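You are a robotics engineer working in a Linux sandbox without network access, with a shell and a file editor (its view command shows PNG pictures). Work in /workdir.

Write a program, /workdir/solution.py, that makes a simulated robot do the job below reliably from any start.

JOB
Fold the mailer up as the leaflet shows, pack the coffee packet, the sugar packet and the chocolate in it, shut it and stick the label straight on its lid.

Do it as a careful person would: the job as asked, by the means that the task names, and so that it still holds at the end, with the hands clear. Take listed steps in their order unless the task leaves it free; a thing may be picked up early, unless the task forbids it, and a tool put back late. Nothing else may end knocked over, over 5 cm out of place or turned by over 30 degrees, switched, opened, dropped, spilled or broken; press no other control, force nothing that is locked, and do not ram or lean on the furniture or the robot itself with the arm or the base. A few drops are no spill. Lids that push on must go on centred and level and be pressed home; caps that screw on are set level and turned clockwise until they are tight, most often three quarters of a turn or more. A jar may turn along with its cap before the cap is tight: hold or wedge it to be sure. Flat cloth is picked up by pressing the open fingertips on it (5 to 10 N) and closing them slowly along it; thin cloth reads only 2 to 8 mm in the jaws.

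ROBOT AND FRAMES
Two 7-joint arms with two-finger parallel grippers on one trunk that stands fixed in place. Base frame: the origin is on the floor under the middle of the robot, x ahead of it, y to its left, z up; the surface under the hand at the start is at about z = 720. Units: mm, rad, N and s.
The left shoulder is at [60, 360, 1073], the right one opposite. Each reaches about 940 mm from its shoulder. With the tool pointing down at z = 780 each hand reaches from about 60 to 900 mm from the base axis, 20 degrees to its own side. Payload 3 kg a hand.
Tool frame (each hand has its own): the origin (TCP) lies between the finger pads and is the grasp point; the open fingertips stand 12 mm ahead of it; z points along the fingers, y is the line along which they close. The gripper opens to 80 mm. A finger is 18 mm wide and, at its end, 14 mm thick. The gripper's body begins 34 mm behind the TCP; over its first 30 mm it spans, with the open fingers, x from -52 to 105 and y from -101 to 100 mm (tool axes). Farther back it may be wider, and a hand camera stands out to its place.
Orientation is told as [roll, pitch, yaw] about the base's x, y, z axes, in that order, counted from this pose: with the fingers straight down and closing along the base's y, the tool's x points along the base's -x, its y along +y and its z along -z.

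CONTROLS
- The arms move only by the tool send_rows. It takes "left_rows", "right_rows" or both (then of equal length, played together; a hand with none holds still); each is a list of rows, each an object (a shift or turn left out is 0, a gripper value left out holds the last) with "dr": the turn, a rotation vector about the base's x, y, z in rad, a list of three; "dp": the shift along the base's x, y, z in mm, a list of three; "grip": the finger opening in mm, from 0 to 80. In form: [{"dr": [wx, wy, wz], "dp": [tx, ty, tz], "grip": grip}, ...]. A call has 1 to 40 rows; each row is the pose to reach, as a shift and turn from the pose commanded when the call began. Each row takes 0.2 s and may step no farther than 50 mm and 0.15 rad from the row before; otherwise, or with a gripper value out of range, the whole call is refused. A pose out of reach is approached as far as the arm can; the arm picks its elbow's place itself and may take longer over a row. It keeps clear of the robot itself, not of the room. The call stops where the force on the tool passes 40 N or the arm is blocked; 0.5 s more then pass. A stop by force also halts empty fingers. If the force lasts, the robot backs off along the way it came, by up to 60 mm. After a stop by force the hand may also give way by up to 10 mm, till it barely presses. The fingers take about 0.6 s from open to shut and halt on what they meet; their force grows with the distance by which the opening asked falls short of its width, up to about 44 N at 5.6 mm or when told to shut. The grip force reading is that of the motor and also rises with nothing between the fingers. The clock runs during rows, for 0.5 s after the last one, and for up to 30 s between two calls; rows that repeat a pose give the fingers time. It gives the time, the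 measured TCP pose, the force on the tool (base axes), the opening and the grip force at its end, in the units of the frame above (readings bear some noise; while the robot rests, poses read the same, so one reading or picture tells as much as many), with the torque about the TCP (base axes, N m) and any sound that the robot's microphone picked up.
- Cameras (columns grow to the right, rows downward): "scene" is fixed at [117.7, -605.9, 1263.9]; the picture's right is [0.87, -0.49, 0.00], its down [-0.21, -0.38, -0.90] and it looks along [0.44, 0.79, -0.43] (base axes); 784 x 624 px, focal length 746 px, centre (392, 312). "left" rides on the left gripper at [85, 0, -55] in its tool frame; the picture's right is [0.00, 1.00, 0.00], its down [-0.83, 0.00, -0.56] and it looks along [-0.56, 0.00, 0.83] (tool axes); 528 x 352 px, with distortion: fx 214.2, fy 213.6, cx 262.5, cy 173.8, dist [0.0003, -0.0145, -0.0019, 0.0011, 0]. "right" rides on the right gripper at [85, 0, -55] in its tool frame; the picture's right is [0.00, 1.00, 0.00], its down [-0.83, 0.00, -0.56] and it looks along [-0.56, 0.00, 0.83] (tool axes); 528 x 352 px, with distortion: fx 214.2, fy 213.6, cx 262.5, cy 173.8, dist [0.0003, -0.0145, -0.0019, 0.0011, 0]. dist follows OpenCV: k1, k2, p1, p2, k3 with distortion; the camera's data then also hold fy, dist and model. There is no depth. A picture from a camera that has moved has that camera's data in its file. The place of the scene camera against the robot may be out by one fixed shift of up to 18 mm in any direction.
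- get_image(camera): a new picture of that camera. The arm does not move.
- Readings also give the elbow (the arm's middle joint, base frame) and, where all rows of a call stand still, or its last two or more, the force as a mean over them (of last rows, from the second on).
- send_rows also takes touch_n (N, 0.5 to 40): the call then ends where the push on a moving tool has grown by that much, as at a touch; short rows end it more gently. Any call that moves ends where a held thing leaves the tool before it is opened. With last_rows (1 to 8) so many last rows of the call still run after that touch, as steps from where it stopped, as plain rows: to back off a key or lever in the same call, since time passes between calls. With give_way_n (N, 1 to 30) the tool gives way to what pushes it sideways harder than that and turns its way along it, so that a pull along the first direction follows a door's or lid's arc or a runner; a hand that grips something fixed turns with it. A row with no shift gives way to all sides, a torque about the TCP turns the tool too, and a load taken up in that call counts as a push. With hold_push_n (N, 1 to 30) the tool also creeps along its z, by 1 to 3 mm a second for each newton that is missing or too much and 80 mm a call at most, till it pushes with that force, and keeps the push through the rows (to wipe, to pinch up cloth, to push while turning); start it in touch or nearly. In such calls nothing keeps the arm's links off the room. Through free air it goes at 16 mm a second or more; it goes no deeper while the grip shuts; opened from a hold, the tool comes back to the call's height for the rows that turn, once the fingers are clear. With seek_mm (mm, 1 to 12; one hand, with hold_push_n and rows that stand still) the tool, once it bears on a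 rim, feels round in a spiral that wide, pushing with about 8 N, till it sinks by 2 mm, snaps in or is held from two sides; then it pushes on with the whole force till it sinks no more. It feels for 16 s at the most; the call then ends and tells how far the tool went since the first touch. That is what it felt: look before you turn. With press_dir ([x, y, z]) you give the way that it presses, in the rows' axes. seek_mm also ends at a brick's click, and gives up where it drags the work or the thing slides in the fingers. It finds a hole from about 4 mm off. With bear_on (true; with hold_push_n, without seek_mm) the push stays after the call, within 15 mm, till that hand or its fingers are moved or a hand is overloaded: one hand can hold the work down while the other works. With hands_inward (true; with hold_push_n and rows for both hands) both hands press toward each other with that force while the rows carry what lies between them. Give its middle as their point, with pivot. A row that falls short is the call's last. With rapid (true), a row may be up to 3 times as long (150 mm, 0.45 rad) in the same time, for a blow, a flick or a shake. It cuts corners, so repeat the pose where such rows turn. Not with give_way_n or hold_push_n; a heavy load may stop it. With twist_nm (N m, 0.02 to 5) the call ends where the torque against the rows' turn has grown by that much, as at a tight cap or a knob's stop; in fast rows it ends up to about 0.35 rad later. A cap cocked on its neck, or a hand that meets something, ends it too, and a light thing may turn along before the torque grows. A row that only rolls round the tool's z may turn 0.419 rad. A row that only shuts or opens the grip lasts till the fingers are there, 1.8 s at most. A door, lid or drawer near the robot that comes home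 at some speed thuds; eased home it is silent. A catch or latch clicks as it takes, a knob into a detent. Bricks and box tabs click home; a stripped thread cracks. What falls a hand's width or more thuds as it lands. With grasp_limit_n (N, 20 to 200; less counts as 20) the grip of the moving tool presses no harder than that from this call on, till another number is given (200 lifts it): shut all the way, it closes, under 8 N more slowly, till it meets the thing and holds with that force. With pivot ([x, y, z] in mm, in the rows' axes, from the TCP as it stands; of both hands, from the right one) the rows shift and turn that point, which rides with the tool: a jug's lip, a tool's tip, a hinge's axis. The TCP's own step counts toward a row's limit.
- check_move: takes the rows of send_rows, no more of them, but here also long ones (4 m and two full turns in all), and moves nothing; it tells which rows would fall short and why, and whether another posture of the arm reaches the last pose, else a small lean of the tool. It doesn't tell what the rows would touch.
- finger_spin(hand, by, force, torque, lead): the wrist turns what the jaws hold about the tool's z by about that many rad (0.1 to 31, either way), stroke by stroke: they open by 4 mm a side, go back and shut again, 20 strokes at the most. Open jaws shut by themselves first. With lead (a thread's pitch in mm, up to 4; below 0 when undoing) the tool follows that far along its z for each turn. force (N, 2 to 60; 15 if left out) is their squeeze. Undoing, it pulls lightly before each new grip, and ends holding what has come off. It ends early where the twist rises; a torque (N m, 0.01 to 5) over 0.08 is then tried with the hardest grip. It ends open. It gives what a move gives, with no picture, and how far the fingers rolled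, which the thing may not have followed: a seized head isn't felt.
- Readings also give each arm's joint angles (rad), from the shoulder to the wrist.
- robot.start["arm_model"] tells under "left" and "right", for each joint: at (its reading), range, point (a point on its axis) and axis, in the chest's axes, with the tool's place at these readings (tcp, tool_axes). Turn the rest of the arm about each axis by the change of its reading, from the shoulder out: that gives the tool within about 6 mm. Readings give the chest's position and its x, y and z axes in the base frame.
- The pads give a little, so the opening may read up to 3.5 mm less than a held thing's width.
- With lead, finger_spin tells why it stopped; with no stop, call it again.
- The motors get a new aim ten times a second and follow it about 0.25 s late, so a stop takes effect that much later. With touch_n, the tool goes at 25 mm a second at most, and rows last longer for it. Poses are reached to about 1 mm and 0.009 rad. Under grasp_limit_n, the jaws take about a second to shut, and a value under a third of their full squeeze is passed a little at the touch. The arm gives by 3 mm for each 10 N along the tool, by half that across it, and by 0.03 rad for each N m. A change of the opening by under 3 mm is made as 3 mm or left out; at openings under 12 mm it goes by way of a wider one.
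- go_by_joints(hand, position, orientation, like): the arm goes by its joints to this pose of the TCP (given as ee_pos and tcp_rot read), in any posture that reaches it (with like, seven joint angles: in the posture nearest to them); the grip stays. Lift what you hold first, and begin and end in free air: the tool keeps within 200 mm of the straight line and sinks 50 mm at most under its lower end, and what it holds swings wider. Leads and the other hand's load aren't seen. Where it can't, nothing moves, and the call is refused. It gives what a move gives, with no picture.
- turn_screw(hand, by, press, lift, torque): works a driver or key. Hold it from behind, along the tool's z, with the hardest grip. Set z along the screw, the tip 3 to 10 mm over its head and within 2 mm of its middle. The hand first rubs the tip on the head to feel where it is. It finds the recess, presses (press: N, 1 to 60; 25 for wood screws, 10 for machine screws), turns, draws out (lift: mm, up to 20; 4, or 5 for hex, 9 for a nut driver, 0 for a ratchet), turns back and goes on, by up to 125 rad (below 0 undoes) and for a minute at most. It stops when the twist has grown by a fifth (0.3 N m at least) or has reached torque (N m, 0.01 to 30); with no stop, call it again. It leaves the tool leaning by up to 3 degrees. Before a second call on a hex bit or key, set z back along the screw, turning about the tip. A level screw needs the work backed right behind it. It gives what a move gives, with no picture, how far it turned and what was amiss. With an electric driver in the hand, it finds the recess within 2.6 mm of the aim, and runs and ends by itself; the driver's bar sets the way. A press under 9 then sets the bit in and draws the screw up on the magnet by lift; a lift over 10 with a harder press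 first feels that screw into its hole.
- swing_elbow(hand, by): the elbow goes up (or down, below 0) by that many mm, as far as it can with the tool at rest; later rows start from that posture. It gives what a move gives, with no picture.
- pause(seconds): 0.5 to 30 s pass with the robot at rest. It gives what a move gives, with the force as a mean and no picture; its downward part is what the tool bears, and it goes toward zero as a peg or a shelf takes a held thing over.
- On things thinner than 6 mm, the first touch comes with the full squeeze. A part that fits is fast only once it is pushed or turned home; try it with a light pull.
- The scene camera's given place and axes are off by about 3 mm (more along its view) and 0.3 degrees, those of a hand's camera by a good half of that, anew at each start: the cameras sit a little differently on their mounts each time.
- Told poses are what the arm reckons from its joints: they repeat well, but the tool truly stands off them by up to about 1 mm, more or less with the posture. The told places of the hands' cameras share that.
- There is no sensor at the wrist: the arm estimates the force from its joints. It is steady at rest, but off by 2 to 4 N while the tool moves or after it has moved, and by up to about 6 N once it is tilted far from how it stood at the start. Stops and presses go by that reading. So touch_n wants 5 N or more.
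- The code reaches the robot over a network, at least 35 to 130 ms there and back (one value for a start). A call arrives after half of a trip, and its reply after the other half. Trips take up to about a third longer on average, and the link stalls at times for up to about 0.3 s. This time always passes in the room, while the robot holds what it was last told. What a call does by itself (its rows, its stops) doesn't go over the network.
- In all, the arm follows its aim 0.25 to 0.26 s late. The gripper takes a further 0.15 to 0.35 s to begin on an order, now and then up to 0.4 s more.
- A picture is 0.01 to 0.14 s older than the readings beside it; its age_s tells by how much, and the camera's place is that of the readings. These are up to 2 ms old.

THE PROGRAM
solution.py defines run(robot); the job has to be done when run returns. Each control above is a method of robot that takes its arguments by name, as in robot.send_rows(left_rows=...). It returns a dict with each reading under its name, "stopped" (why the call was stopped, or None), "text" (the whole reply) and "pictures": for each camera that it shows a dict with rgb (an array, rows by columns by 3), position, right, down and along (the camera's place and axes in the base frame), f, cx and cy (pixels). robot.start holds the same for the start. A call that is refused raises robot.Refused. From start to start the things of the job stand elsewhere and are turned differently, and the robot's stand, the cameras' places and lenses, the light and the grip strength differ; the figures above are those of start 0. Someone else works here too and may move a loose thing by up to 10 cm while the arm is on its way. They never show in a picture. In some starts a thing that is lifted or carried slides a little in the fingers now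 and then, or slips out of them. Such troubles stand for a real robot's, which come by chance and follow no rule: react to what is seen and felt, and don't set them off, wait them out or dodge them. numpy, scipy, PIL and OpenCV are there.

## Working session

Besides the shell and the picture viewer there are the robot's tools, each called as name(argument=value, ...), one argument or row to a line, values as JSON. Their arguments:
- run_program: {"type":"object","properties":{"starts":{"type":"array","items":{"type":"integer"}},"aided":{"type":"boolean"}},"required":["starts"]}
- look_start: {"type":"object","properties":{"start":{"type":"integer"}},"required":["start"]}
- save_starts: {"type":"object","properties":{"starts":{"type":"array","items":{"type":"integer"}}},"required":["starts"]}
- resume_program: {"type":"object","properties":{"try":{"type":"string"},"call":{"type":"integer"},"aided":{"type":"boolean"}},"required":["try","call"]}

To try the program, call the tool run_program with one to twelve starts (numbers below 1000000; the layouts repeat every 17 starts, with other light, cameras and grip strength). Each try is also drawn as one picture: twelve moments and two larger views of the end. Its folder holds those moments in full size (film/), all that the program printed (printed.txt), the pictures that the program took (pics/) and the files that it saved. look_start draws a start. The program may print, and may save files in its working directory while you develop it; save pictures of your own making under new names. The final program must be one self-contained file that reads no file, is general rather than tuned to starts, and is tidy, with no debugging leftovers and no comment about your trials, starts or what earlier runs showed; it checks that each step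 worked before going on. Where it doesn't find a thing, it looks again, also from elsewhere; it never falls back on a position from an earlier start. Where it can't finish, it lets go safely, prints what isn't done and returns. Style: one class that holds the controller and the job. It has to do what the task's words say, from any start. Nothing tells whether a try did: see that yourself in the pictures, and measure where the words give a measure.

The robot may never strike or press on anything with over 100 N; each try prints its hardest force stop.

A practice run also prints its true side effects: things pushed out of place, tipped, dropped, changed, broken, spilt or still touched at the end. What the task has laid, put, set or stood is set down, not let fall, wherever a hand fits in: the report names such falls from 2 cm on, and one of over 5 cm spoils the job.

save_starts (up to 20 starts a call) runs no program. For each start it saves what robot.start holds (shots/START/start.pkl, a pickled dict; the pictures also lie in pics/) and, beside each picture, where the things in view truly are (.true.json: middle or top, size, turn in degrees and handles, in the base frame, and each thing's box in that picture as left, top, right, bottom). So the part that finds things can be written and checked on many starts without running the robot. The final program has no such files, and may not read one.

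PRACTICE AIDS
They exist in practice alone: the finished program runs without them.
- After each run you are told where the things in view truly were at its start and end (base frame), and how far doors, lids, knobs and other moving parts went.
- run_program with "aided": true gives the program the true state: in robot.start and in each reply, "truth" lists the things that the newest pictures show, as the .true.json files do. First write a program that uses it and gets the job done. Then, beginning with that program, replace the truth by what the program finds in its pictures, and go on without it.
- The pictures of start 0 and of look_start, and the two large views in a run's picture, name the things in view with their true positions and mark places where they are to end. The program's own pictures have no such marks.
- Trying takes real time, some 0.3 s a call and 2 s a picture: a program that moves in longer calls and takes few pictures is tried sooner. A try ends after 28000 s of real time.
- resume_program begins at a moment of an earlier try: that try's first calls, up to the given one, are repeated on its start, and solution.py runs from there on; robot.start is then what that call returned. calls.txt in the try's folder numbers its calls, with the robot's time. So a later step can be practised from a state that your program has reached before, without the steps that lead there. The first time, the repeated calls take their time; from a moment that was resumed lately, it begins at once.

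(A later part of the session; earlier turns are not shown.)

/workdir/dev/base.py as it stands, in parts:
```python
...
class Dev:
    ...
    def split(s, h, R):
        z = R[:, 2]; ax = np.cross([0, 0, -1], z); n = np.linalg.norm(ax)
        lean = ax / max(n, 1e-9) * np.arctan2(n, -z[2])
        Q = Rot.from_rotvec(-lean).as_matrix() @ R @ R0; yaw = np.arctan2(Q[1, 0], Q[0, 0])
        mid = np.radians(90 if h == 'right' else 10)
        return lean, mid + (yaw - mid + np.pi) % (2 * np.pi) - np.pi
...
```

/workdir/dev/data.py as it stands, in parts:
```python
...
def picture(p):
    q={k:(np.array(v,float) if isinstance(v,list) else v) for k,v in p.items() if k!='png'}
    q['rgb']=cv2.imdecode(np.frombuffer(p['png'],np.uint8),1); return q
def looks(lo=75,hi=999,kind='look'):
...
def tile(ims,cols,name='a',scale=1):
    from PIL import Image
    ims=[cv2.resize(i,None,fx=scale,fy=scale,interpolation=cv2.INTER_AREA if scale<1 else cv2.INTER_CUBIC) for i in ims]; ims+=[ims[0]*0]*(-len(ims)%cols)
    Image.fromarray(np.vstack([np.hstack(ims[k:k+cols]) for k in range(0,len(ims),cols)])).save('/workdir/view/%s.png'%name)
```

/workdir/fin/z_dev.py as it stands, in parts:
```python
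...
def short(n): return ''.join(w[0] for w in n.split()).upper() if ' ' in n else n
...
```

```bash
cd /workdir; cat dev/moves.py; cat dev/data.py; for n in 4 6 15 16 3 12; do echo == $n; grep -n -m14 "" runs/095_start$n/dev.txt | cut -c1-230; done
```

```text
import pickle,numpy as np,sys,glob
np.set_printoptions(suppress=True,precision=2,linewidth=220)
L=pickle.load(open(glob.glob('/workdir/runs/%03d_*%s/log.pkl'%(int(sys.argv[1].split(':')[0]),(sys.argv[1].split(':')+[''])[1]))[0],'rb'))
a,b=int(sys.argv[2]),int(sys.argv[3]); mode=sys.argv[4] if len(sys.argv)>4 else 'q'
for e in L:
    if e['kind']=='move' and a<=e['call']<=b:
        o=''
        for h in e['hands']:
            if mode=='q': o+=' %s %s q%s'%(h[0],np.array(e[h+'_ee_pos']).round().astype(int),np.array(e[h+'_joint angles']).round(1))
            else: o+=' %s %s F%s w%.0f'%(h[0],np.array(e[h+'_ee_pos']).round().astype(int),np.array(e[h+'_contact_force']).round().astype(int),e[h+'_gripper_width'])
        print(e['call'],e['where'][:12]+e['where'][e['where'].index(':'):],o,(e['stopped'] or '')[:20])
"""dataset of looks with fitted truth"""
import sys,pickle,glob,os
exec(open('/workdir/solution.py').read())
def picture(p):
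    q={k:(np.array(v,float) if isinstance(v,list) else v) for k,v in p.items() if k!='png'}
    q['rgb']=cv2.imdecode(np.frombuffer(p['png'],np.uint8),1); return q
def looks(lo=75,hi=999,kind='look'):
    out=[]
    for d in sorted(glob.glob('/workdir/runs/*')):
        n=int(os.path.basename(d)[:3])
        if lo<=n<=hi and os.path.exists(d+'/log.pkl'):
            if not os.path.exists(d+'/looks.pkl'):
                L=[e for e in pickle.load(open(d+'/log.pkl','rb')) if e['kind']!='move']; sh={}
                for k,e in enumerate(L):
                    e['id']='%s:%d'%(os.path.basename(d).replace('_start','s'),k)
                    if e['kind']=='look' and 'T' in e and n<83:
                        p,s_,_,_=fit_truth(e['T'],e['place'],e['true_shape']); e['true_place']=p; e['seen']=s_; e['true_shape']={**e['true_shape'],**s_}
                pickle.dump(L,open(d+'/looks.pkl','wb'))
            out+=[e for e in pickle.load(open(d+'/looks.pkl','rb')) if e['kind']==kind]
    return out
def tile(ims,cols,name='a',scale=1):
    from PIL import Image
    ims=[cv2.resize(i,None,fx=scale,fy=scale,interpolation=cv2.INTER_AREA if scale<1 else cv2.INTER_CUBIC) for i in ims]; ims+=[ims[0]*0]*(-len(ims)%cols)
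    Image.fromarray(np.vstack([np.hstack(ims[k:k+cols]) for k in range(0,len(ims),cols)])).save('/workdir/view/%s.png'%name)
== 4
1:#0 c0
2: find coffee packet [442.1 300.9 748. ] e[1.1 0.9 0.  0.2]
3: find sugar packet [530.6 287.  746. ] e[2.6 1.  0.  0.1]
4: find chocolate [618.  272.8 745. ] e[ 3.   0.8  0.5 -0.7]
5: find label [ 495.4 -449.1  795. ] e[ 0.4 -4.1  0.  -0.1]
6: survey c13 [375 -87 -97] e[ 1.8 -0.2 -0. ] q0.95 
7: survey c16 [373 -87 -97] e[-0.6 -0.4 -0.1] q0.95 
8: edge 239.5 end -639.0662830221947 mount [-0.1 -1.3  0.5  0.  -0.2  0.1] [ 2.1 -1.8  0.5  0.   0.2 -0.1]
9:#1 c16
10: drag_to_edge c44 [336 -70 -91] e[-0.4 -0.5 -0. ] q0.95 
11: get_under_wing c64 [323 -77 -94] e[ 1.1  0.6 -0.3] q0.76 
12: contact [137.4 219.5]
13:  TROUBLE c69 stopped in row 3 (right hand): the force on the tool passed its limit at 40 N (the readings are from after the [('raise_back_wall', 1110), ('start_back_crease', 1557), ('start_back_crease', 1100), ('slide', 830)]
14: back_wall_stan c81 [323 -76 -93] e[-1.4 -0.3 -0.1] q0.94 back=49
== 6
1:#0 c0
2: find coffee packet [446.3 307.9 748. ] e[-1.7 -2.1  0.  -0.1]
3: find sugar packet [535.4 312.3 746. ] e[-0.6 -2.7  0.  -0. ]
4: find chocolate [623.7 316.7 745. ] e[-0.3 -2.3  0.5 -0.1]
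5: find label [ 582.  -387.1  795. ] e[ 1.  -0.1  0.  -0.2]
6: survey c12 [404 -44 -94] e[-0.7  2.6  0.3] q0.93 
7: survey c15 [405 -46 -94] e[ 0.1  1.  -0. ] q0.95 
8: edge 238.5 end -637.0556341316187 mount [ 1.7 -0.3  1.6 -0.1  0.1  0.1] [ 0.8 -2.2  1.   0.1  0.1  0.1]
9:#1 c15
10: drag_to_edge c42 [334 -50 -91] e[-0.1  1.1 -0.1] q0.95 
11: get_under_wing c62 [325 -55 -92] e[ 0.8 -0.2 -0.2] q0.76 
12: contact [130.6 219.2]
13:  TROUBLE c67 stopped in row 5 (right hand): the force on the tool passed its limit at 71 N (the readings are from after the [('raise_back_wall', 1110), ('start_back_crease', 1557), ('start_back_crease', 1100), ('slide', 830)]
14: back_wall_stan c79 [338 -54 -91] e[-1.1  1.   0.1] q0.92 back=48
== 15
1:#0 c0
2: find coffee packet [448.9 455.5 748. ] e[-3.1  1.5  0.   0.3]
3: find sugar packet [537.9 455.8 746. ] e[-2.1  1.8  0.   0.1]
4: find chocolate [627.1 456.2 745. ] e[-0.9  2.2  0.5  0.2]
5: find label [ 578.1 -238.6  795. ] e[-2.9 -2.6  0.   0.4]
6: survey c13 [402 104 -84] e[ 2.1  2.  -0.1] q0.95 
7: survey c16 [399 103 -84] e[-0.5  1.2 -0.1] q0.95 
8: edge 241.5 end -486.6345199014635 mount [-1.7  0.1  2.6 -0.1 -0.1  0.1] [ 0.9  0.2  0.1 -0.1  0.2  0.2]
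9:#1 c16
10: drag_to_edge c44 [337  89 -89] e[-0.1  0.9 -0.1] q0.95 
11: get_under_wing c62 [326  83 -90] e[ 1.4 -1.7 -0. ] q0.75 
12:   RESUME c63 stopped in row 19 (right hand): the force on the tool passed its limit
13: contact [128.6 222.5]
14:  TROUBLE c68 stopped in row 7 (right hand): the force on the tool passed its limit at 40 N (the readings are from after the [('raise_back_wall', 1110), ('start_back_crease', 1557), ('start_back_crease', 1100), ('slide', 830)]
== 16
1:#0 c0
2: find coffee packet [455.8 446.7 748. ] e[ 1.8 -2.3  0.   0.2]
3: find sugar packet [543.4 450.8 746. ] e[ 2.4 -3.2  0.  -0. ]
4: find chocolate [631.7 455.7 745. ] e[ 2.7 -3.3  0.5 -0.4]
5: find label [ 546.  -284.9  795. ] e[ 0.  -0.9  0.  -0.6]
6: survey c13 [ 402   34 -101] e[-0.4 -2.5  0.3] q0.95 
7: survey c16 [ 402   36 -101] e[-0.3 -0.7  0.1] q0.95 
8: edge 238.5 end -486.91141372314087 mount [ 1.8 -0.8 -2.2  0.   0.1 -0.1] [ 1.4 -0.6  2.1 -0.   0.2 -0.2]
9:#1 c16
10: drag_to_edge c43 [336  41 -91] e[ 0.1 -0.7  0.1] q0.95 
11: drag_to_edge c70 [332  40 -90] e[-0.  -0.7  0.2] q0.95 
12: get_under_wing c88 [324  38 -92] e[-0.5 -0.4 -0.3] q0.76 
13: contact [127.5 217.7]
14:  TROUBLE c93 stopped in row 9 (right hand): the force on the tool passed its limit at 40 N (the readings are from after the [('raise_back_wall', 1110), ('start_back_crease', 1557), ('start_back_crease', 1100), ('slide', 830)]
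== 3
1:#0 c0
2: find coffee packet [593.3 490.9 748. ] e[-4.7 -2.1  0.   0.4]
3: find sugar packet [675.8 455.6 746. ] e[-3.2 -2.4  0.  -0.2]
4: find chocolate [757.4 420.1 745. ] e[-2.6 -2.9  0.5  0.7]
5: find label [ 611.3 -307.3  795. ] e[-1.7  1.7  0.   0.3]
6: survey c13 [ 482   31 -103] e[-2.8  5.1  0.3] q0.76 
7: survey c16 [ 484   27 -103] e[-0.9  1.2  0.1] q0.95 
8: edge 338.5 end -485.3225623907649 mount [ 1.3  1.4  1.7 -0.2  0.2  0.1] [ 1.2 -0.5  6.6 -0.1  0.1 -0.1]
9:#1 c16
10: drag_to_edge c45 [436  32 -92] e[-0.7  1.1  0. ] q0.95 
11: drag_to_edge c73 [433  31 -91] e[-0.8  1.1 -0. ] q0.95 
12: get_under_wing c89 [425  28 -91] e[-0.8  0.1 -0.2] q0.75 
13:   RESUME c90 stopped in row 19 (right hand): the force on the tool passed its limit
14: start_back_cre c101 [444  53 -84] e[-1.4  0.2 -0.1] q0.85 back=36 LW=13(5)
== 12
1:#0 c0
2: find coffee packet [498.2 544.2 748. ] e[-1.8  0.2  0.   1.3]
3: find sugar packet [586.  526.8 746. ] e[-0.   0.8  0.   0.6]
4: find chocolate [672.9 509.1 745. ] e[0.9 0.1 0.5 0.4]
5: find label [ 604.9 -206.7  795. ] e[-1.1 -0.7  0.  -0.5]
6: survey c13 [410 100 -84] e[-0.1  0.4  0.1] q0.95 
7: survey c16 [409 100 -85] e[-0.9  0.4 -0.1] q0.95 
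8: edge 287.5 end -438.7159676660531 mount [ 0.4 -0.9  1.8 -0.  -0.1  0.2] [ 0.5 -0.9  2.2  0.   0.1  0. ]
9:#1 c16
10: drag_to_edge c40 [383 100 -89] e[-0.8  0.7 -0.1] q0.95 
11: get_under_wing c58 [375  97 -91] e[ 1.2 -0.1 -0.1] q0.76 
12:   RESUME c59 stopped in row 19 (right hand): the force on the tool passed its limit
13: start_back_cre c72 [392 106 -79] e[-0.9 -0.3 -0.2] q0.86 back=33 LW=9(5)
14: contact [128.5 217.6]
```

```bash
cd /workdir; for n in 4 6 15 16; do echo == $n; c=$(grep -m1 -o "get_under_wing c[0-9]*" runs/095_start$n/dev.txt | grep -o "[0-9]*$"); python dev/moves.py 95:t$n $((c-5)) $((c+8)) f;  python dev/moves.py 95:t$n $((c-3)) $((c+8)) q | cut -c1-200; done; for n in 0 5 3; do echo == $n; c=$(grep -m1 -o "get_under_wing c[0-9]*" runs/095_start$n/dev.txt | grep -o "[0-9]*$"); python dev/moves.py 95:t$n $((c-5)) $((c+10)) f; done
```

```text
== 4
61 get_under_wi:1075  r [316 -69 764] F[-1  1  0] w80 
62 get_under_wi:1077  r [317 -69 737] F[ 2 -4 19] w80 
65 start_back_c:1095  l [359  60 884] F[ 5 -4  4] w0 
67 start_back_c:1096  l [359  61 884] F[ 4 -4  4] w0 r [316 -69 737] F[ 1 -3 18] w80 
68 start_back_c:1097  l [515  57 836] F[ 3 -3  2] w0 
69 slide:830:830  l [520  60 836] F[ 3 -2  3] w0 r [320 -67 738] F[0 0 1] w80 stopped in row 3 (ri
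70 back_off:852:852  l [520  60 836] F[ 3 -3  3] w25 
71 back_off:854:854  l [ 526  110 1020] F[ 3 -4  2] w25 
72 back_off:855:855  l [ 420  138 1010] F[ 1 -2  0] w80 
61 get_under_wi:1075  r [316 -69 764] q[-1.4 -0.6  2.2  2.7 -0.9 -0.2  1.9] 
62 get_under_wi:1077  r [317 -69 737] q[-1.4 -0.7  2.3  2.7 -0.6 -0.3  1.7] 
65 start_back_c:1095  l [359  60 884] q[-0.7  0.7  1.   2.5  0.9  1.  -1.2] 
67 start_back_c:1096  l [359  61 884] q[-0.7  0.7  1.   2.5  0.9  1.  -1.2] r [316 -69 737] q[-1.4 -0.7  2.3  2.7 -0.6 -0.3  1.7] 
68 start_back_c:1097  l [515  57 836] q[-0.5  0.9  0.8  2.2  1.3  0.9 -0. ] 
69 slide:830:830  l [520  60 836] q[-0.5  0.9  0.8  2.2  1.3  0.9 -0. ] r [320 -67 738] q[-1.4 -0.7  2.4  2.7 -0.6 -0.3  1.7] stopped in row 3 (ri
70 back_off:852:852  l [520  60 836] q[-0.5  0.9  0.8  2.2  1.3  0.9 -0. ] 
71 back_off:854:854  l [ 526  110 1020] q[-0.8  0.3  1.   2.3  1.4  1.3  0.3] 
72 back_off:855:855  l [ 420  138 1010] q[-0.6 -0.6  1.   2.6  1.   1.1 -1.8] 
== 6
59 get_under_wi:1075  r [313 -50 764] F[0 1 2] w80 
60 get_under_wi:1077  r [315 -50 737] F[ 6 -2 18] w80 
63 start_back_c:1095  l [361  77 886] F[2 1 0] w0 
65 start_back_c:1096  l [361  78 886] F[2 1 2] w0 r [314 -49 737] F[ 4  0 17] w80 
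66 start_back_c:1097  l [515  79 831] F[-2  2  1] w0 
67 slide:830:830  l [532  81 832] F[ 0 -1 -3] w0 r [331 -48 737] F[1 1 0] w80 stopped in row 5 (ri
68 back_off:852:852  l [532  81 832] F[ 0 -1 -3] w25 
69 back_off:854:854  l [ 536  131 1019] F[ 0  0 -2] w25 
70 back_off:855:855  l [ 421  160 1010] F[0 0 0] w80 
59 get_under_wi:1075  r [313 -50 764] q[-1.4 -0.5  2.4  2.8 -0.1 -0.2  1.3] 
60 get_under_wi:1077  r [315 -50 737] q[-1.5 -0.6  2.5  2.7 -0.1 -0.2  1.3] 
63 start_back_c:1095  l [361  77 886] q[-0.8  0.7  1.1  2.5  0.8  1.  -1.2] 
65 start_back_c:1096  l [361  78 886] q[-0.8  0.7  1.1  2.5  0.8  1.  -1.2] r [314 -49 737] q[-1.5 -0.6  2.5  2.7 -0.1 -0.2  1.3] 
66 start_back_c:1097  l [515  79 831] q[-0.6  0.9  0.8  2.2  1.3  0.9 -0.1] 
67 slide:830:830  l [532  81 832] q[-0.6  0.9  0.8  2.2  1.2  0.9 -0. ] r [331 -48 737] q[-1.6 -0.6  2.6  2.7 -0.2 -0.2  1.3] stopped in row 5 (ri
68 back_off:852:852  l [532  81 832] q[-0.6  0.9  0.8  2.2  1.2  0.9 -0. ] 
69 back_off:854:854  l [ 536  131 1019] q[-0.9  0.3  1.   2.3  1.3  1.2  0.3] 
70 back_off:855:855  l [ 421  160 1010] q[-0.6 -0.7  1.   2.6  1.   1.1 -1.8] 
== 15
59 get_under_wi:1075  r [317  90 765] F[ 1 -1  1] w80 
60 get_under_wi:1077  r [318  89 737] F[ 3 -2 18] w80 
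64 start_back_c:1095  r [318  89 737] F[-3 -3 15] w80 l [358 215 888] F[ 1  2 -4] w0 
64 start_back_c:1095  l [358 215 888] F[ 1  2 -4] w0 
66 start_back_c:1096  l [359 215 889] F[ 1  1 -4] w0 r [318  89 737] F[-2 -3 15] w80 
67 start_back_c:1097  l [515 223 834] F[ 1  0 -4] w0 
68 slide:830:830  l [547 230 834] F[ 0 -1 -6] w0 r [347  98 737] F[0 0 1] w80 stopped in row 7 (ri
69 back_off:852:852  l [546 230 834] F[ 0 -1 -6] w25 
70 back_off:854:854  l [ 550  280 1020] F[ 1 -1 -4] w25 
59 get_under_wi:1075  r [317  90 765] q[ 0.9  0.5  0.1  2.3 -1.2  0.4  2.1] 
60 get_under_wi:1077  r [318  89 737] q[ 1.1  0.6 -0.1  2.2 -1.1  0.3  2.1] 
64 start_back_c:1095  r [318  89 737] q[ 1.1  0.6 -0.1  2.2 -1.1  0.3  2.1] l [358 215 888] q[-1.2  0.7  1.1  2.6  0.5  1.2 -1.2] 
64 start_back_c:1095  l [358 215 888] q[-1.2  0.7  1.1  2.6  0.5  1.2 -1.2] 
66 start_back_c:1096  l [359 215 889] q[-1.2  0.7  1.1  2.6  0.5  1.2 -1.2] r [318  89 737] q[ 1.1  0.6 -0.1  2.3 -1.1  0.3  2.1] 
67 start_back_c:1097  l [515 223 834] q[-0.9  0.8  0.8  2.3  1.   1.1  0. ] 
68 slide:830:830  l [547 230 834] q[-0.9  0.8  0.7  2.2  1.   1.1  0.1] r [347  98 737] q[ 1.2  0.6 -0.2  2.2 -0.8  0.2  1.8] stopped in row 7 (ri
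69 back_off:852:852  l [546 230 834] q[-0.9  0.8  0.7  2.2  1.   1.1  0.1] 
70 back_off:854:854  l [ 550  280 1020] q[-1.1  0.4  0.9  2.2  1.1  1.4  0.3] 
== 16
85 get_under_wi:1075  r [311  41 764] F[0 0 0] w80 
86 get_under_wi:1077  r [313  41 737] F[ 1 -1 16] w80 
89 start_back_c:1095  l [364 169 884] F[ 3  1 -2] w0 
91 start_back_c:1096  l [363 170 885] F[ 3  0 -1] w0 r [312  41 737] F[ 0 -1 15] w80 
92 start_back_c:1097  l [515 170 829] F[-3 -1  0] w0 
93 slide:830:830  l [552 183 830] F[-1  0 -1] w0 r [348  53 738] F[-1  1  1] w80 stopped in row 9 (ri
94 back_off:852:852  l [552 183 830] F[-1  0 -1] w25 
95 back_off:854:854  l [ 556  232 1020] F[-3  1 -2] w25 
96 back_off:855:855  l [ 420  253 1010] F[-1  0  1] w80 
85 get_under_wi:1075  r [311  41 764] q[ 1.2  0.5 -0.3  2.4 -1.1  0.2  2.1] 
86 get_under_wi:1077  r [313  41 737] q[ 1.5  0.6 -0.5  2.4 -0.9  0.   2. ] 
89 start_back_c:1095  l [364 169 884] q[-1.1  0.7  1.1  2.5  0.6  1.1 -1.1] 
91 start_back_c:1096  l [363 170 885] q[-1.1  0.7  1.1  2.5  0.6  1.1 -1.1] r [312  41 737] q[ 1.5  0.6 -0.5  2.4 -0.9  0.   2. ] 
92 start_back_c:1097  l [515 170 829] q[-0.8  0.8  0.8  2.2  1.1  1.  -0. ] 
93 slide:830:830  l [552 183 830] q[-0.7  0.9  0.7  2.1  1.   1.1  0.1] r [348  53 738] q[ 1.4  0.6 -0.4  2.4 -0.7  0.   1.7] stopped in row 9 (ri
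94 back_off:852:852  l [552 183 830] q[-0.7  0.9  0.7  2.1  1.   1.1  0.1] 
95 back_off:854:854  l [ 556  232 1020] q[-1.   0.4  0.9  2.2  1.1  1.4  0.3] 
96 back_off:855:855  l [ 420  253 1010] q[-0.7 -0.7  0.9  2.7  0.9  1.2 -2. ] 
== 0
81 get_under_wi:1075  r [365 110 764] F[-1 -2 -1] w79 
82 get_under_wi:1077  r [366 109 737] F[ 2 -5 11] w79 
85 start_back_c:1095  l [410 237 889] F[ 6 -2  2] w0 
87 start_back_c:1096  l [410 237 889] F[6 0 3] w0 r [364 109 738] F[-3 -4 10] w79 
88 start_back_c:1097  l [563 244 831] F[ 5  3 -1] w0 
89 slide:830:830  l [605 265 832] F[ 3  3 -1] w0 r [403 133 737] F[-6 -6 12] w79 
90 start_back_c:1102  r [403 133 737] F[-6 -5 12] w79 
91 start_back_c:1102  r [405 132 796] F[-1 -2 -2] w79 
92 start_back_c:1102  r [ 420  -85 1010] F[ 0 -1  0] w79 
== 5
87 get_under_wi:1075  r [416 -72 765] F[-1  0  1] w80 
88 get_under_wi:1077  r [417 -71 737] F[ 3 -4 16] w80 
91 start_back_c:1095  l [461  58 886] F[ 5 -1  3] w0 
93 start_back_c:1096  l [461  58 885] F[ 3 -1  3] w0 r [415 -70 737] F[ 1 -4 17] w80 
94 start_back_c:1097  l [613  64 830] F[-1  2  0] w0 
95 slide:830:830  l [656  59 831] F[-2  2  0] w0 r [455 -74 737] F[-9 -4 18] w80 
96 start_back_c:1102  r [455 -74 737] F[-6 -2 13] w80 
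97 start_back_c:1102  r [458 -76 796] F[-2  0  0] w80 
98 start_back_c:1102  r [ 459 -295 1011] F[-1  1  1] w80 
== 3
86 get_under_wi:1075  r [413  31 764] F[3 1 3] w80 
87 get_under_wi:1077  r [414  31 737] F[ 3 -2 16] w80 
91 start_back_c:1095  r [414  32 737] F[ 2 -2 15] w80 l [463 156 887] F[-4 -1  3] w0 
91 start_back_c:1095  l [463 156 887] F[-4 -1  3] w0 
93 start_back_c:1096  l [463 156 887] F[-4 -1  3] w0 r [414  32 737] F[ 2 -2 15] w80 
94 start_back_c:1097  l [617 161 830] F[-5  2  3] w0 
95 slide:830:830  l [658 206 830] F[-4 -1  1] w0 r [455  73 738] F[-5 -4 18] w80 
96 start_back_c:1102  r [455  73 738] F[-5 -4 17] w80 
97 start_back_c:1102  r [457  72 797] F[1 0 1] w80 
98 start_back_c:1102  r [ 458 -145 1010] F[2 1 1] w80 
```

```bash
cd /workdir; for n in 0 1 12 16 3 5 14 15; do echo == $n; sed -n '/^#3/,/^#5/p' runs/095_start$n/dev.txt | cut -c1-200; done
```

```text
== 0
#3 c156
 prepare c163 [481 116 -90] e[-0.4 -0.8 -0.2] q0.72 back=64
 wing_is_back c182 [481 116 -90] e[-0.5 -0.6 -0.3] q0.72 back=81 LW=-50
 ears_are_folde c207 [481 118 -90] e[-0.1  0.9 -0.2] q0.74 back=72 LBE=84 LFE=85
 prepare c223 [431 132 -95] e[-0.8  2.1  0.1] q0.72 back=71
 wing_is_back c234 [431 130 -95] e[-0.8  0.6  0.2] q0.65 back=80 RW=-52
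 ears_are_folde c254 [431 131 -95] e[-0.   1.4 -0. ] q0.65 back=69 RBE=84 RFE=84
#4 c254
 prepare c261 [430 132 -95] e[ 0.2  1.9 -0. ] q0.66 back=69
 flap_is_up c274 [431 135 -94] e[-0.3  2.5 -0.1] q0.67 ROW=49 RWT=4(7) back=66 RFE=84(87)
 back_wall_is_s c279 [432 134 -94] e[0.5 2.1 0. ] q0.71 back=83
   HANDGAP 10 roll_side_wall:1243
 side_wall_is_l c306 [432 134 -94] e[0.4 0.6 0.4] q0.58 ROW=50
  CHECK c306 side_wall_is_locked ('right',)
   HANDGAP 10 roll_side_wall:1243
  TROUBLE c312 stopped in row 16 (right hand): the force on the tool passed its limit at 41 N (the readings are from after th [('roll_side_wall', 1243)]
 side_wall_is_l c317 [432 134 -94] e[0.3 1.6 0.8] q0.00 back=84(80) ROW=50
 side_wall_is_l c320 [432 134 -94] e[0.3 1.6 0.8] q0.00 back=84(80) ROW=50
 side_wall_is_l c323 [432 134 -94] e[0.3 1.5 0.8] q0.00 back=84(80) ROW=50
FAIL #4 the mailer is not to be seen [('fold_side_walls', 1275), ('attempt', 1574), ('attempt', 868), ('loud_check', 1569), ('side_wall_is_locked', 1267), ('look', 902)]
== 1
#3 c150
 prepare c157 [468 -25 -89] e[-1.5  1.4  0.3] q0.72 back=64 lid=3(-0)
 wing_is_back c176 [469 -26 -89] e[-0.8  1.3 -0. ] q0.78 back=83 RW=-51
 ears_are_folde c201 [469 -25 -89] e[-0.7  1.7 -0.1] q0.64 back=71 RBE=86 RFE=88
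 prepare c217 [468 -27 -89] e[-1.5 -0.3 -0. ] q0.80 back=71
 wing_is_back c231 [469 -27 -89] e[-0.8 -0.2  0.2] q0.72 back=83 LW=-54
   HANDGAP 11 fold_ears:1196
   HANDGAP 11 fold_ears:1197
   HANDGAP 11 fold_ears:1198
 ears_are_folde c253 [469 -25 -89] e[-0.1  0.7  0.2] q0.76 back=72 LBE=87 LFE=83
#4 c253
 prepare c269 [471 -24 -89] e[-0.7  0.9 -0.1] q0.64 back=71
 flap_is_up c282 [471 -23 -88] e[-0.9  1.3 -0.2] q0.63 ROW=49 back=67 RFE=84(87)
 back_wall_is_s c289 [471 -23 -88] e[-1.2  1.8 -0.1] q0.75 back=83
   HANDGAP 9 roll_side_wall:1243
  TROUBLE c294 stopped in row 31 (right hand): the held thing left the tool; the commanded pose is now the measured one [('roll_side_wall', 1243)]
 side_wall_is_l c302 [469 -24 -89] e[-2.9  1.  -0.2] q0.58 ROW=50
  CHECK c302 side_wall_is_locked ('right',)
   HANDGAP 11 roll_side_wall:1243
  TROUBLE c307 stopped in row 16 (right hand): the force on the tool passed its limit at 45 N (the readings are from after th [('roll_side_wall', 1243)]
 side_wall_is_l c312 [469 -24 -89] e[-3.3  1.7 -0.3] q0.00 ROW=50(40)
 side_wall_is_l c315 [472 -24 -88] e[-0.2  2.   0. ] q0.52 ROW=94
 prepare c331 [472 -25 -88] e[0.3 0.2 0.4] q0.68 back=78
 flap_is_up c344 [474 -28 -88] e[ 0.5 -0.4  0.5] q0.70 LOW=48 back=70 LFE=83(87)
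 back_wall_is_s c350 [474 -29 -88] e[ 0.2 -0.8  0.3] q0.71 back=85
   HANDGAP 8 roll_side_wall:1243
   heard: click, click roll_side_wall:1258
 side_wall_is_l c370 [474 -29 -88] e[ 0.2 -1.2  0.5] q0.64 LOW=89
#5 c370
== 12
#3 c133
 prepare c141 [478 104 -90] e[-1.4 -2.1 -0.1] q0.75 back=66
 wing_is_back c158 [480 104 -91] e[-1.1 -1.3 -0. ] q0.72 back=83 LW=-52
 ears_are_folde c183 [480 106 -90] e[-1.   0.1  0.1] q0.77 back=70 LBE=87 LFE=84(86)
 prepare c199 [448 162 -95] e[-3.   1.   0.3] q0.72 back=68
 wing_is_back c210 [448 161 -95] e[-3.2  0.2  0.5] q0.69 back=82 RW=-52
 ears_are_folde c232 [450 162 -95] e[-1.8  0.7  0. ] q0.63 back=73 RBE=88 RFE=90(87)
#4 c232
 prepare c239 [449 163 -95] e[-1.   0.5 -0.1] q0.64 back=74
 flap_is_up c252 [452 167 -94] e[ 0.4  1.3 -0.3] q0.70 ROW=49 back=69
 back_wall_is_s c258 [451 167 -94] e[-0.9  1.3 -0.1] q0.77 back=84
   HANDGAP 9 roll_side_wall:1243
  TROUBLE c264 stopped in row 31 (right hand): the held thing left the tool; the commanded pose is now the measured one [('roll_side_wall', 1243)]
 side_wall_is_l c270 [450 165 -94] e[-1.5 -0.6  0.3] q0.50 ROW=51
  CHECK c270 side_wall_is_locked ('right',)
   HANDGAP 11 roll_side_wall:1243
  TROUBLE c276 stopped in row 16 (right hand): the force on the tool passed its limit at 40 N (the readings are from after th [('roll_side_wall', 1243)]
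 side_wall_is_l c281 [452 164 -94] e[ 0.7 -1.1  0.5] q0.47 ROW=104
 prepare c300 [472  51 -90] e[ 0.1 -0.8  0.5] q0.67 back=78 LFE=83(86)
 flap_is_up c314 [474  51 -91] e[ 0.1 -0.8  0.2] q0.66 LOW=49(46) back=70 LFE=84(87)
 back_wall_is_s c321 [474  51 -90] e[ 0.8 -0.8  0.2] q0.68 back=85
   RESUME c327 stopped in row 3 (left hand): the held thing left the tool; the comman
   heard: click, click roll_side_wall:1258
 side_wall_is_l c351 [472  53 -89] e[-0.5 -0.3  0.1] q0.63 LOW=90
#5 c351
== 16
#3 c180
 prepare c187 [467  56 -91] e[-1.5 -1.3 -0. ] q0.72 back=65
 wing_is_back c206 [468  54 -91] e[-1.9 -2.8  0.1] q0.72 back=83 LW=-50
   HANDGAP 10 fold_ears:1196
   HANDGAP 11 fold_ears:1197
   HANDGAP 10 fold_ears:1198
 ears_are_folde c231 [469  56 -90] e[-0.7 -1.5  0.1] q0.78 back=73 LBE=85 LFE=84(87)
 prepare c246 [471  92 -79] e[-2.3 -0.7  0.6] q0.64 back=71
 wing_is_back c264 [469  91 -78] e[-2.5 -0.7  0.7] q0.61 back=81 RW=-50
 ears_are_folde c289 [471  91 -79] e[-1.3 -1.6  0.4] q0.54 back=68 RBE=82 RFE=84
#4 c289
 prepare c296 [461  62 -95] e[-0.1 -0.4  0. ] q0.62 back=69
 flap_is_up c310 [464  67 -94] e[-0.7  0.5 -0. ] q0.65 ROW=48 back=67 RFE=83(86)
 back_wall_is_s c315 [464  66 -94] e[-0.1 -0.1 -0. ] q0.65 back=81
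  CHECK c315 back_wall_is_square ('right',)
 back_wall_is_s c320 [464  66 -94] e[-0.  -0.1 -0. ] q0.64 back=84
   HANDGAP 10 roll_side_wall:1243
 side_wall_is_l c347 [464  66 -94] e[ 0.1 -0.7  0.2] q0.50 ROW=51
  CHECK c347 side_wall_is_locked ('right',)
   HANDGAP 10 roll_side_wall:1243
  TROUBLE c352 stopped in row 15 (right hand): the force on the tool passed its limit at 41 N (the readings are from after th [('roll_side_wall', 1243)]
 side_wall_is_l c357 [464  66 -94] e[-1.3 -0.7 -0.1] q0.00 ROW=51
 side_wall_is_l c360 [464  66 -94] e[-1.4 -0.7 -0.2] q0.00 ROW=51
 side_wall_is_l c363 [464  66 -94] e[-1.3 -0.7 -0.1] q0.00 ROW=51
FAIL #4 the mailer is not to be seen [('fold_side_walls', 1275), ('attempt', 1574), ('attempt', 868), ('loud_check', 1569), ('side_wall_is_locked', 1267), ('look', 902)]
== 3
#3 c170
 prepare c177 [468  14 -91] e[-1.1 -1.2 -0.1] q0.74 back=64
 wing_is_back c194 [468  15 -91] e[-1.7 -0.  -0.1] q0.63 back=81 LW=-51
 ears_are_folde c218 [469  15 -91] e[-1.   0.3 -0. ] q0.68 back=71 LBE=86 LFE=83(86)
 prepare c235 [467  91 -90] e[-2.3  1.9  0.3] q0.70 back=69
 wing_is_back c251 [468  92 -89] e[-2.1  1.1  0.1] q0.77 back=83 RW=-53
 ears_are_folde c271 [468  91 -90] e[-1.6  1.   0.1] q0.73 back=71 RBE=89 RFE=87
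#4 c271
 prepare c278 [467  93 -89] e[-1.4  1.8  0.1] q0.73 back=72
 flap_is_up c290 [466  96 -88] e[-1.2  2.1 -0.2] q0.72 ROW=49(46) back=68 RFE=83(87)
 back_wall_is_s c297 [466  96 -88] e[-1.4  2.  -0.1] q0.80 back=83
   HANDGAP 8 roll_side_wall:1243
   heard: click, click roll_side_wall:1258
 side_wall_is_l c318 [465  96 -89] e[-2.2  2.1 -0.1] q0.74 ROW=91
 prepare c334 [465  97 -88] e[0.2 1.9 0.2] q0.63 back=89 LW=-54(-52) LFE=84(86)
 flap_is_up c349 [466  95 -88] e[-0.2  0.8  0.3] q0.68 LOW=49(46) back=89 LFE=84(87)
   HANDGAP 10 roll_side_wall:1243
   heard: click, click roll_side_wall:1258
 side_wall_is_l c369 [465  96 -87] e[0.1 0.  0.3] q0.59 LOW=90
#5 c369
== 5
#3 c176
 prepare c183 [469 -35 -90] e[-0.9  3.1  0.1] q0.67 back=64
 wing_is_back c202 [470 -36 -89] e[-0.7  1.4  0.1] q0.64 back=82 RW=-52
 ears_are_folde c226 [470 -36 -90] e[-0.6  1.5  0. ] q0.64 back=71 RBE=89 RFE=86
 prepare c246 [469 -38 -90] e[-1.4 -0.6 -0. ] q0.79 back=71
 wing_is_back c260 [470 -38 -90] e[-1.5  0.6  0. ] q0.70 back=82 LW=-52
   HANDGAP 12 fold_ears:1196
   HANDGAP 11 fold_ears:1197
   HANDGAP 12 fold_ears:1198
 ears_are_folde c284 [470 -38 -90] e[-0.9  0.5  0.2] q0.72 back=72 LBE=89 LFE=85
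#4 c284
 prepare c301 [471 -36 -89] e[-0.3  1.9 -0. ] q0.68 back=72
 flap_is_up c315 [472 -34 -89] e[-0.6  2.   0.1] q0.65 ROW=49(46) back=67
 back_wall_is_s c322 [471 -35 -89] e[-1.   1.6  0.2] q0.71 back=83
   HANDGAP 11 roll_side_wall:1243
   RESUME c328 stopped in row 3 (right hand): the held thing left the tool; the comma
   heard: click, click roll_side_wall:1258
 side_wall_is_l c345 [471 -34 -89] e[-1.2  2.2  0.2] q0.67 ROW=90
 prepare c361 [471 -35 -88] e[0.1 1.3 0.3] q0.67 back=90 LW=-55(-50)
 flap_is_up c375 [472 -38 -88] e[-0.6 -0.   0.4] q0.69 LOW=48 back=89
   HANDGAP 9 roll_side_wall:1243
   heard: click, click roll_side_wall:1258
 side_wall_is_l c395 [471 -38 -88] e[-0.4 -0.1  0.3] q0.65 LOW=90
#5 c395
== 14
#3 c148
 prepare c155 [469  33 -90] e[-1.   1.6 -0.4] q0.73 back=65
 wing_is_back c172 [470  32 -90] e[-1.   0.5 -0.5] q0.81 back=83 RW=-54
 ears_are_folde c199 [469  32 -90] e[-0.7  0.7 -0.4] q0.78 back=73 RBE=87 RFE=85
 prepare c215 [468  30 -91] e[-2.2 -1.4 -0.5] q0.79 back=72
 wing_is_back c234 [468  30 -91] e[-1.5 -0.6 -0.3] q0.71 back=85 LW=-56
   HANDGAP 11 fold_ears:1196
   HANDGAP 11 fold_ears:1197
   HANDGAP 11 fold_ears:1198
 ears_are_folde c258 [469  31 -90] e[-1.3  0.9  0.1] q0.74 back=75 LBE=90 LFE=86
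#4 c258
 prepare c274 [468  30 -90] e[-2.   0.3 -0.2] q0.78 back=74
 flap_is_up c287 [468  31 -90] e[-1.8  0.4 -0.3] q0.75 ROW=49 back=70
 back_wall_is_s c293 [467  31 -90] e[-2.3  0.4 -0.2] q0.81 back=85
   HANDGAP 11 roll_side_wall:1243
   RESUME c299 stopped in row 3 (right hand): the held thing left the tool; the comma
   heard: click, click roll_side_wall:1258
 side_wall_is_l c314 [467  31 -90] e[-2.2  0.3 -0.3] q0.73 ROW=90
 prepare c331 [466  35 -90] e[-1.7  2.5 -0. ] q0.75 back=89 LW=-59(-52)
 flap_is_up c345 [467  35 -90] e[-0.5  0.5  0.1] q0.72 LOW=50(46) back=90
   HANDGAP 11 roll_side_wall:1243
   heard: click, click roll_side_wall:1258
 side_wall_is_l c363 [465  37 -90] e[-1.5  2.4 -0.2] q0.69 LOW=93(90)
#5 c363
== 15
#3 c147
 prepare c155 [469  97 -91] e[-1.3 -0.1 -0. ] q0.70 back=67
 wing_is_back c172 [470  98 -91] e[-0.9  0.1  0.1] q0.63 back=84 LW=-51
 ears_are_folde c197 [471  98 -90] e[-0.1  0.7  0.1] q0.64 back=74 LBE=90 LFE=83(86)
 prepare c213 [410 101 -94] e[-1.7  0.8  0.1] q0.74 back=73
 wing_is_back c224 [410 101 -94] e[-1.6  0.3  0. ] q0.81 back=85 RW=-55
 ears_are_folde c249 [410 101 -95] e[-0.7  0.3 -0.1] q0.79 back=74 RBE=90 RFE=85
#4 c249
 prepare c256 [460 101 -90] e[-0.9  1.2 -0.2] q0.71 back=74
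 flap_is_up c270 [462 104 -89] e[-0.7  1.  -0.1] q0.71 ROW=48 back=70
 back_wall_is_s c276 [461 104 -89] e[-1.   1.2 -0.1] q0.80 back=86
   HANDGAP 10 roll_side_wall:1243
   heard: click, click roll_side_wall:1258
 side_wall_is_l c297 [461 105 -89] e[-1.3  1.4 -0.2] q0.72 ROW=89
 prepare c314 [470 -40 -90] e[-0.4  2.2  0.2] q0.65 back=89 LW=-56(-53)
 flap_is_up c328 [471 -43 -90] e[0.2 0.4 0.2] q0.69 LOW=49 back=89 LFE=84(87)
   HANDGAP 8 roll_side_wall:1243
   heard: click, click roll_side_wall:1258
 side_wall_is_l c349 [470 -42 -90] e[-0.1  0.7  0. ] q0.61 LOW=90
#5 c349
```

```bash
cd /workdir; python dev/moves.py 95:t0 280 305 f; echo; python dev/moves.py 95:t16 321 346 f; echo; python dev/moves.py 95:t3 298 317 f;  echo; python dev/moves.py 95:t15 277 296 f; echo; python dev/moves.py 95:t1 290 300 f; python dev/moves.py 95:t5 323 344 f
```

```text
280 roll_side_wa:1241  r [ 381 -169  944] F[ 1 -3  2] w0 
286 roll_side_wa:1241  r [ 383 -159  816] F[ 2 -2  0] w0 
287 roll_side_wa:1241  r [384 -99 793] F[-2 -5  1] w0 
288 roll_side_wa:1242  r [393   3 844] F[ 0 -5  0] w0 
289 roll_side_wa:1243  r [401  46 770] F[-2 -4  3] w42 
290 roll_side_wa:1248  r [401  40 767] F[ 0 -3  2] w29 
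291 roll_side_wa:1249  r [401  32 766] F[ -1 -16   4] w10 
292 roll_side_wa:1251  r [400  31 766] F[ 2 -6 -3] w9 
293 roll_side_wa:1258  r [400  31 766] F[ 1 -5 -2] w9 
294 roll_side_wa:1258  r [400  31 766] F[-1 -8  7] w9 
295 roll_side_wa:1258  r [400  31 766] F[-3 -9 14] w9 
296 roll_side_wa:1258  r [400  31 766] F[ -4 -10  20] w9 
297 roll_side_wa:1258  r [400  31 766] F[ -6 -11  25] w9 
298 roll_side_wa:1258  r [400  31 765] F[ -6 -11  27] w9 
299 roll_side_wa:1262  r [400  31 765] F[ 1 -5 -2] w9 
300 roll_side_wa:1263  r [399  33 765] F[-3 -1  0] w51 
301 roll_side_wa:1263  r [399  32 831] F[-1 -2 -1] w51 
302 roll_side_wa:1263  r [ 422  -81 1009] F[-1 -4 -1] w80 

321 roll_side_wa:1241  r [ 413 -239  942] F[-1  2  0] w0 
327 roll_side_wa:1241  r [ 414 -229  812] F[-1  1  0] w0 
328 roll_side_wa:1241  r [ 417 -169  792] F[-2  1  1] w0 
329 roll_side_wa:1242  r [425 -65 844] F[ 0 -1 -1] w0 
330 roll_side_wa:1243  r [433 -21 769] F[2 1 4] w42 
331 roll_side_wa:1248  r [433 -28 766] F[-2 -4  5] w27 
332 roll_side_wa:1249  r [433 -36 767] F[ -2 -12   6] w10 
333 roll_side_wa:1251  r [432 -36 767] F[1 2 2] w9 
334 roll_side_wa:1258  r [432 -36 767] F[0 1 1] w9 
335 roll_side_wa:1258  r [432 -36 767] F[-1  0  9] w9 
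336 roll_side_wa:1258  r [432 -36 767] F[-4 -2 17] w9 
337 roll_side_wa:1258  r [432 -36 767] F[-5 -3 23] w9 
338 roll_side_wa:1258  r [433 -36 766] F[-5 -3 25] w9 
339 roll_side_wa:1258  r [433 -36 765] F[-4 -4 28] w9 
340 roll_side_wa:1262  r [432 -36 766] F[ 0 -1  0] w9 
341 roll_side_wa:1263  r [432 -36 766] F[0 2 1] w50 
342 roll_side_wa:1263  r [431 -36 830] F[0 1 1] w50 
343 roll_side_wa:1263  r [ 455 -149 1010] F[ 0  1 -1] w80 

298 roll_side_wa:1241  r [ 444 -209  947] F[4 1 2] w0 
299 roll_side_wa:1241  r [ 443 -198  818] F[2 1 3] w0 
300 roll_side_wa:1241  r [ 442 -138  796] F[ 4 -1  4] w0 
301 roll_side_wa:1242  r [440 -38 845] F[2 0 1] w0 
302 roll_side_wa:1243  r [444   5 769] F[ 3 -2  5] w43 
303 roll_side_wa:1248  r [444  -2 766] F[ 0 -9  6] w29 
304 roll_side_wa:1249  r [444  -7 767] F[ 2 -7  3] w20 
305 roll_side_wa:1251  r [444  -9 768] F[  4 -13   4] w13 
306 roll_side_wa:1251  r [444 -11 768] F[ 4 -4  3] w10 
307 roll_side_wa:1258  r [444 -11 768] F[ 3 -7  2] w10 
308 roll_side_wa:1258  r [444 -11 768] F[ 2 -8 10] w10 
309 roll_side_wa:1258  r [444 -11 768] F[  1 -10  18] w10 
310 roll_side_wa:1258  r [444 -11 767] F[  0 -12  23] w10 
311 roll_side_wa:1262  r [444 -11 767] F[ 3 -7  5] w10 
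312 roll_side_wa:1263  r [443  -9 766] F[2 1 2] w50 
313 roll_side_wa:1263  r [443  -9 831] F[2 1 1] w50 
314 roll_side_wa:1263  r [ 456 -119 1010] F[2 0 1] w80 

277 roll_side_wa:1241  r [ 436 -202  945] F[0 0 0] w0 
278 roll_side_wa:1241  r [ 437 -192  816] F[0 0 0] w0 
279 roll_side_wa:1241  r [ 435 -132  794] F[-1 -2  0] w0 
280 roll_side_wa:1242  r [433 -29 844] F[-1 -2 -1] w0 
281 roll_side_wa:1243  r [438  13 771] F[ 0 -5  8] w41 
282 roll_side_wa:1248  r [438   7 766] F[ 3 -8  7] w30 
283 roll_side_wa:1249  r [438   3 767] F[ 0 -9  8] w20 
284 roll_side_wa:1251  r [439  -1 767] F[  1 -12   5] w9 
285 roll_side_wa:1258  r [438  -2 767] F[ 2 -2  3] w9 
286 roll_side_wa:1258  r [438  -2 767] F[-1 -6 12] w9 
287 roll_side_wa:1258  r [438  -2 767] F[-2 -8 20] w9 
288 roll_side_wa:1258  r [438  -1 766] F[-3 -9 24] w10 
289 roll_side_wa:1258  r [438  -1 766] F[ -4 -10  28] w10 
290 roll_side_wa:1262  r [438  -2 766] F[ 2 -2  3] w10 
291 roll_side_wa:1263  r [437   0 765] F[ 0 -1  1] w50 
292 roll_side_wa:1263  r [438  -1 829] F[ 0 -1  0] w50 
293 roll_side_wa:1263  r [ 451 -110 1011] F[0 0 1] w80 

290 roll_side_wa:1241  r [ 449 -326  947] F[1 2 0] w0 
291 roll_side_wa:1241  r [ 450 -318  816] F[2 2 1] w0 
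292 roll_side_wa:1241  r [ 448 -257  796] F[0 0 1] w0 
293 roll_side_wa:1242  r [ 444 -156  845] F[2 0 0] w0 
294 roll_side_wa:1243  r [ 450 -114  770] F[1 0 0] w41 stopped in row 31 (r
295 back_off:852:852  r [ 450 -114  770] F[1 0 0] w66 
296 back_off:854:854  r [ 450 -114 1019] F[ 0  0 -1] w66 
297 back_off:855:855  r [ 460 -238 1011] F[0 1 0] w80 
323 roll_side_wa:1241  r [ 447 -339  947] F[-2 -1  1] w0 
324 roll_side_wa:1241  r [ 449 -330  818] F[-2 -1  1] w0 
325 roll_side_wa:1241  r [ 446 -269  797] F[-1  0  0] w0 
326 roll_side_wa:1242  r [ 444 -168  844] F[-1 -2  0] w0 
327 roll_side_wa:1243  r [ 449 -126  770] F[ 0 -5  6] w42 
329 roll_side_wa:1248  l [401  38 775] F[-4  5 18] w3 r [ 449 -132  766] F[-2 -6  2] w29 
329 roll_side_wa:1248  r [ 449 -132  766] F[-2 -6  2] w29 
330 roll_side_wa:1249  r [ 449 -137  768] F[-1 -9  3] w19 
331 roll_side_wa:1251  r [ 449 -140  768] F[ 2 -9 -3] w9 
332 roll_side_wa:1258  r [ 449 -141  768] F[ 2 -2 -1] w9 
333 roll_side_wa:1258  r [ 449 -141  768] F[ 0 -2  6] w9 
334 roll_side_wa:1258  r [ 449 -141  768] F[-2 -3 15] w9 
335 roll_side_wa:1258  r [ 449 -141  767] F[-4 -4 20] w9 
336 roll_side_wa:1258  r [ 449 -141  767] F[-4 -4 24] w9 
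337 roll_side_wa:1262  r [ 449 -141  767] F[ 1 -2  0] w9 
338 roll_side_wa:1263  r [ 449 -140  768] F[0 1 0] w50 
339 roll_side_wa:1263  r [ 449 -139  833] F[1 0 0] w50 
340 roll_side_wa:1263  r [ 461 -251 1010] F[-1  0  0] w80 
```

```bash
cd /workdir; export OMP_NUM_THREADS=1 OPENBLAS_NUM_THREADS=1; cat > dev/v1.py <<'E'
exec(open('/workdir/dev/data.py').read())
ims=[]
for e in looks(95,95):
    if e['name'] in('side_wall_is_locked','back_wall_is_square') and e['id'].split(':')[0] in ('095s0','095s16','095s1') and 'right' in e['pics']:
        s=e['seen']; print(e['id'],e['name'],e['call'],{short(k):round(v) for k,v in s.items() if 'right' in k or k in('back','front')})
        if e['call'] in (279,306,289,302,320,347): ims.append(picture(e['pics']['right'])['rgb'])
tile(ims,2,scale=1.5)
E
python dev/v1.py
```

```text
095s0:23 back_wall_is_square 279 {'front': 90, 'back': 83, 'RFE': 87}
095s0:24 side_wall_is_locked 306 {'front': 90, 'back': 82, 'RFE': 87}
095s0:25 side_wall_is_locked 317 {'front': 89, 'back': 80, 'RFE': 85}
095s0:26 side_wall_is_locked 320 {'front': 89, 'back': 80, 'RFE': 85, 'RBE': 77}
095s0:27 side_wall_is_locked 323 {'front': 89, 'back': 80, 'RFE': 85, 'RW': -51}
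095s1:22 back_wall_is_square 289 {'front': 90, 'back': 84, 'RFE': 87}
095s1:23 side_wall_is_locked 302 {'front': 89, 'back': 79, 'RFE': 86, 'RIW': 24, 'ROW': 50, 'RWT': 49}
095s1:24 side_wall_is_locked 312 {'front': 89, 'back': 78, 'RFE': 86, 'RIW': 24, 'ROW': 40, 'RWT': 48}
095s1:25 side_wall_is_locked 315 {'front': 89, 'back': 78, 'RFE': 86, 'RBE': 74}
095s16:23 back_wall_is_square 315 {'front': 89, 'back': 81, 'RFE': 86, 'RIW': 1, 'ROW': 45}
095s16:24 back_wall_is_square 320 {'front': 89, 'back': 84, 'RFE': 86, 'RW': -51}
095s16:25 side_wall_is_locked 347 {'front': 89, 'back': 83, 'RFE': 87, 'RW': -51}
095s16:26 side_wall_is_locked 357 {'front': 89, 'back': 82, 'RFE': 86, 'RW': -51}
095s16:27 side_wall_is_locked 360 {'front': 89, 'back': 82, 'RFE': 86, 'RBE': 77}
095s16:28 side_wall_is_locked 363 {'front': 89, 'back': 81, 'RFE': 86, 'RW': -51}
```

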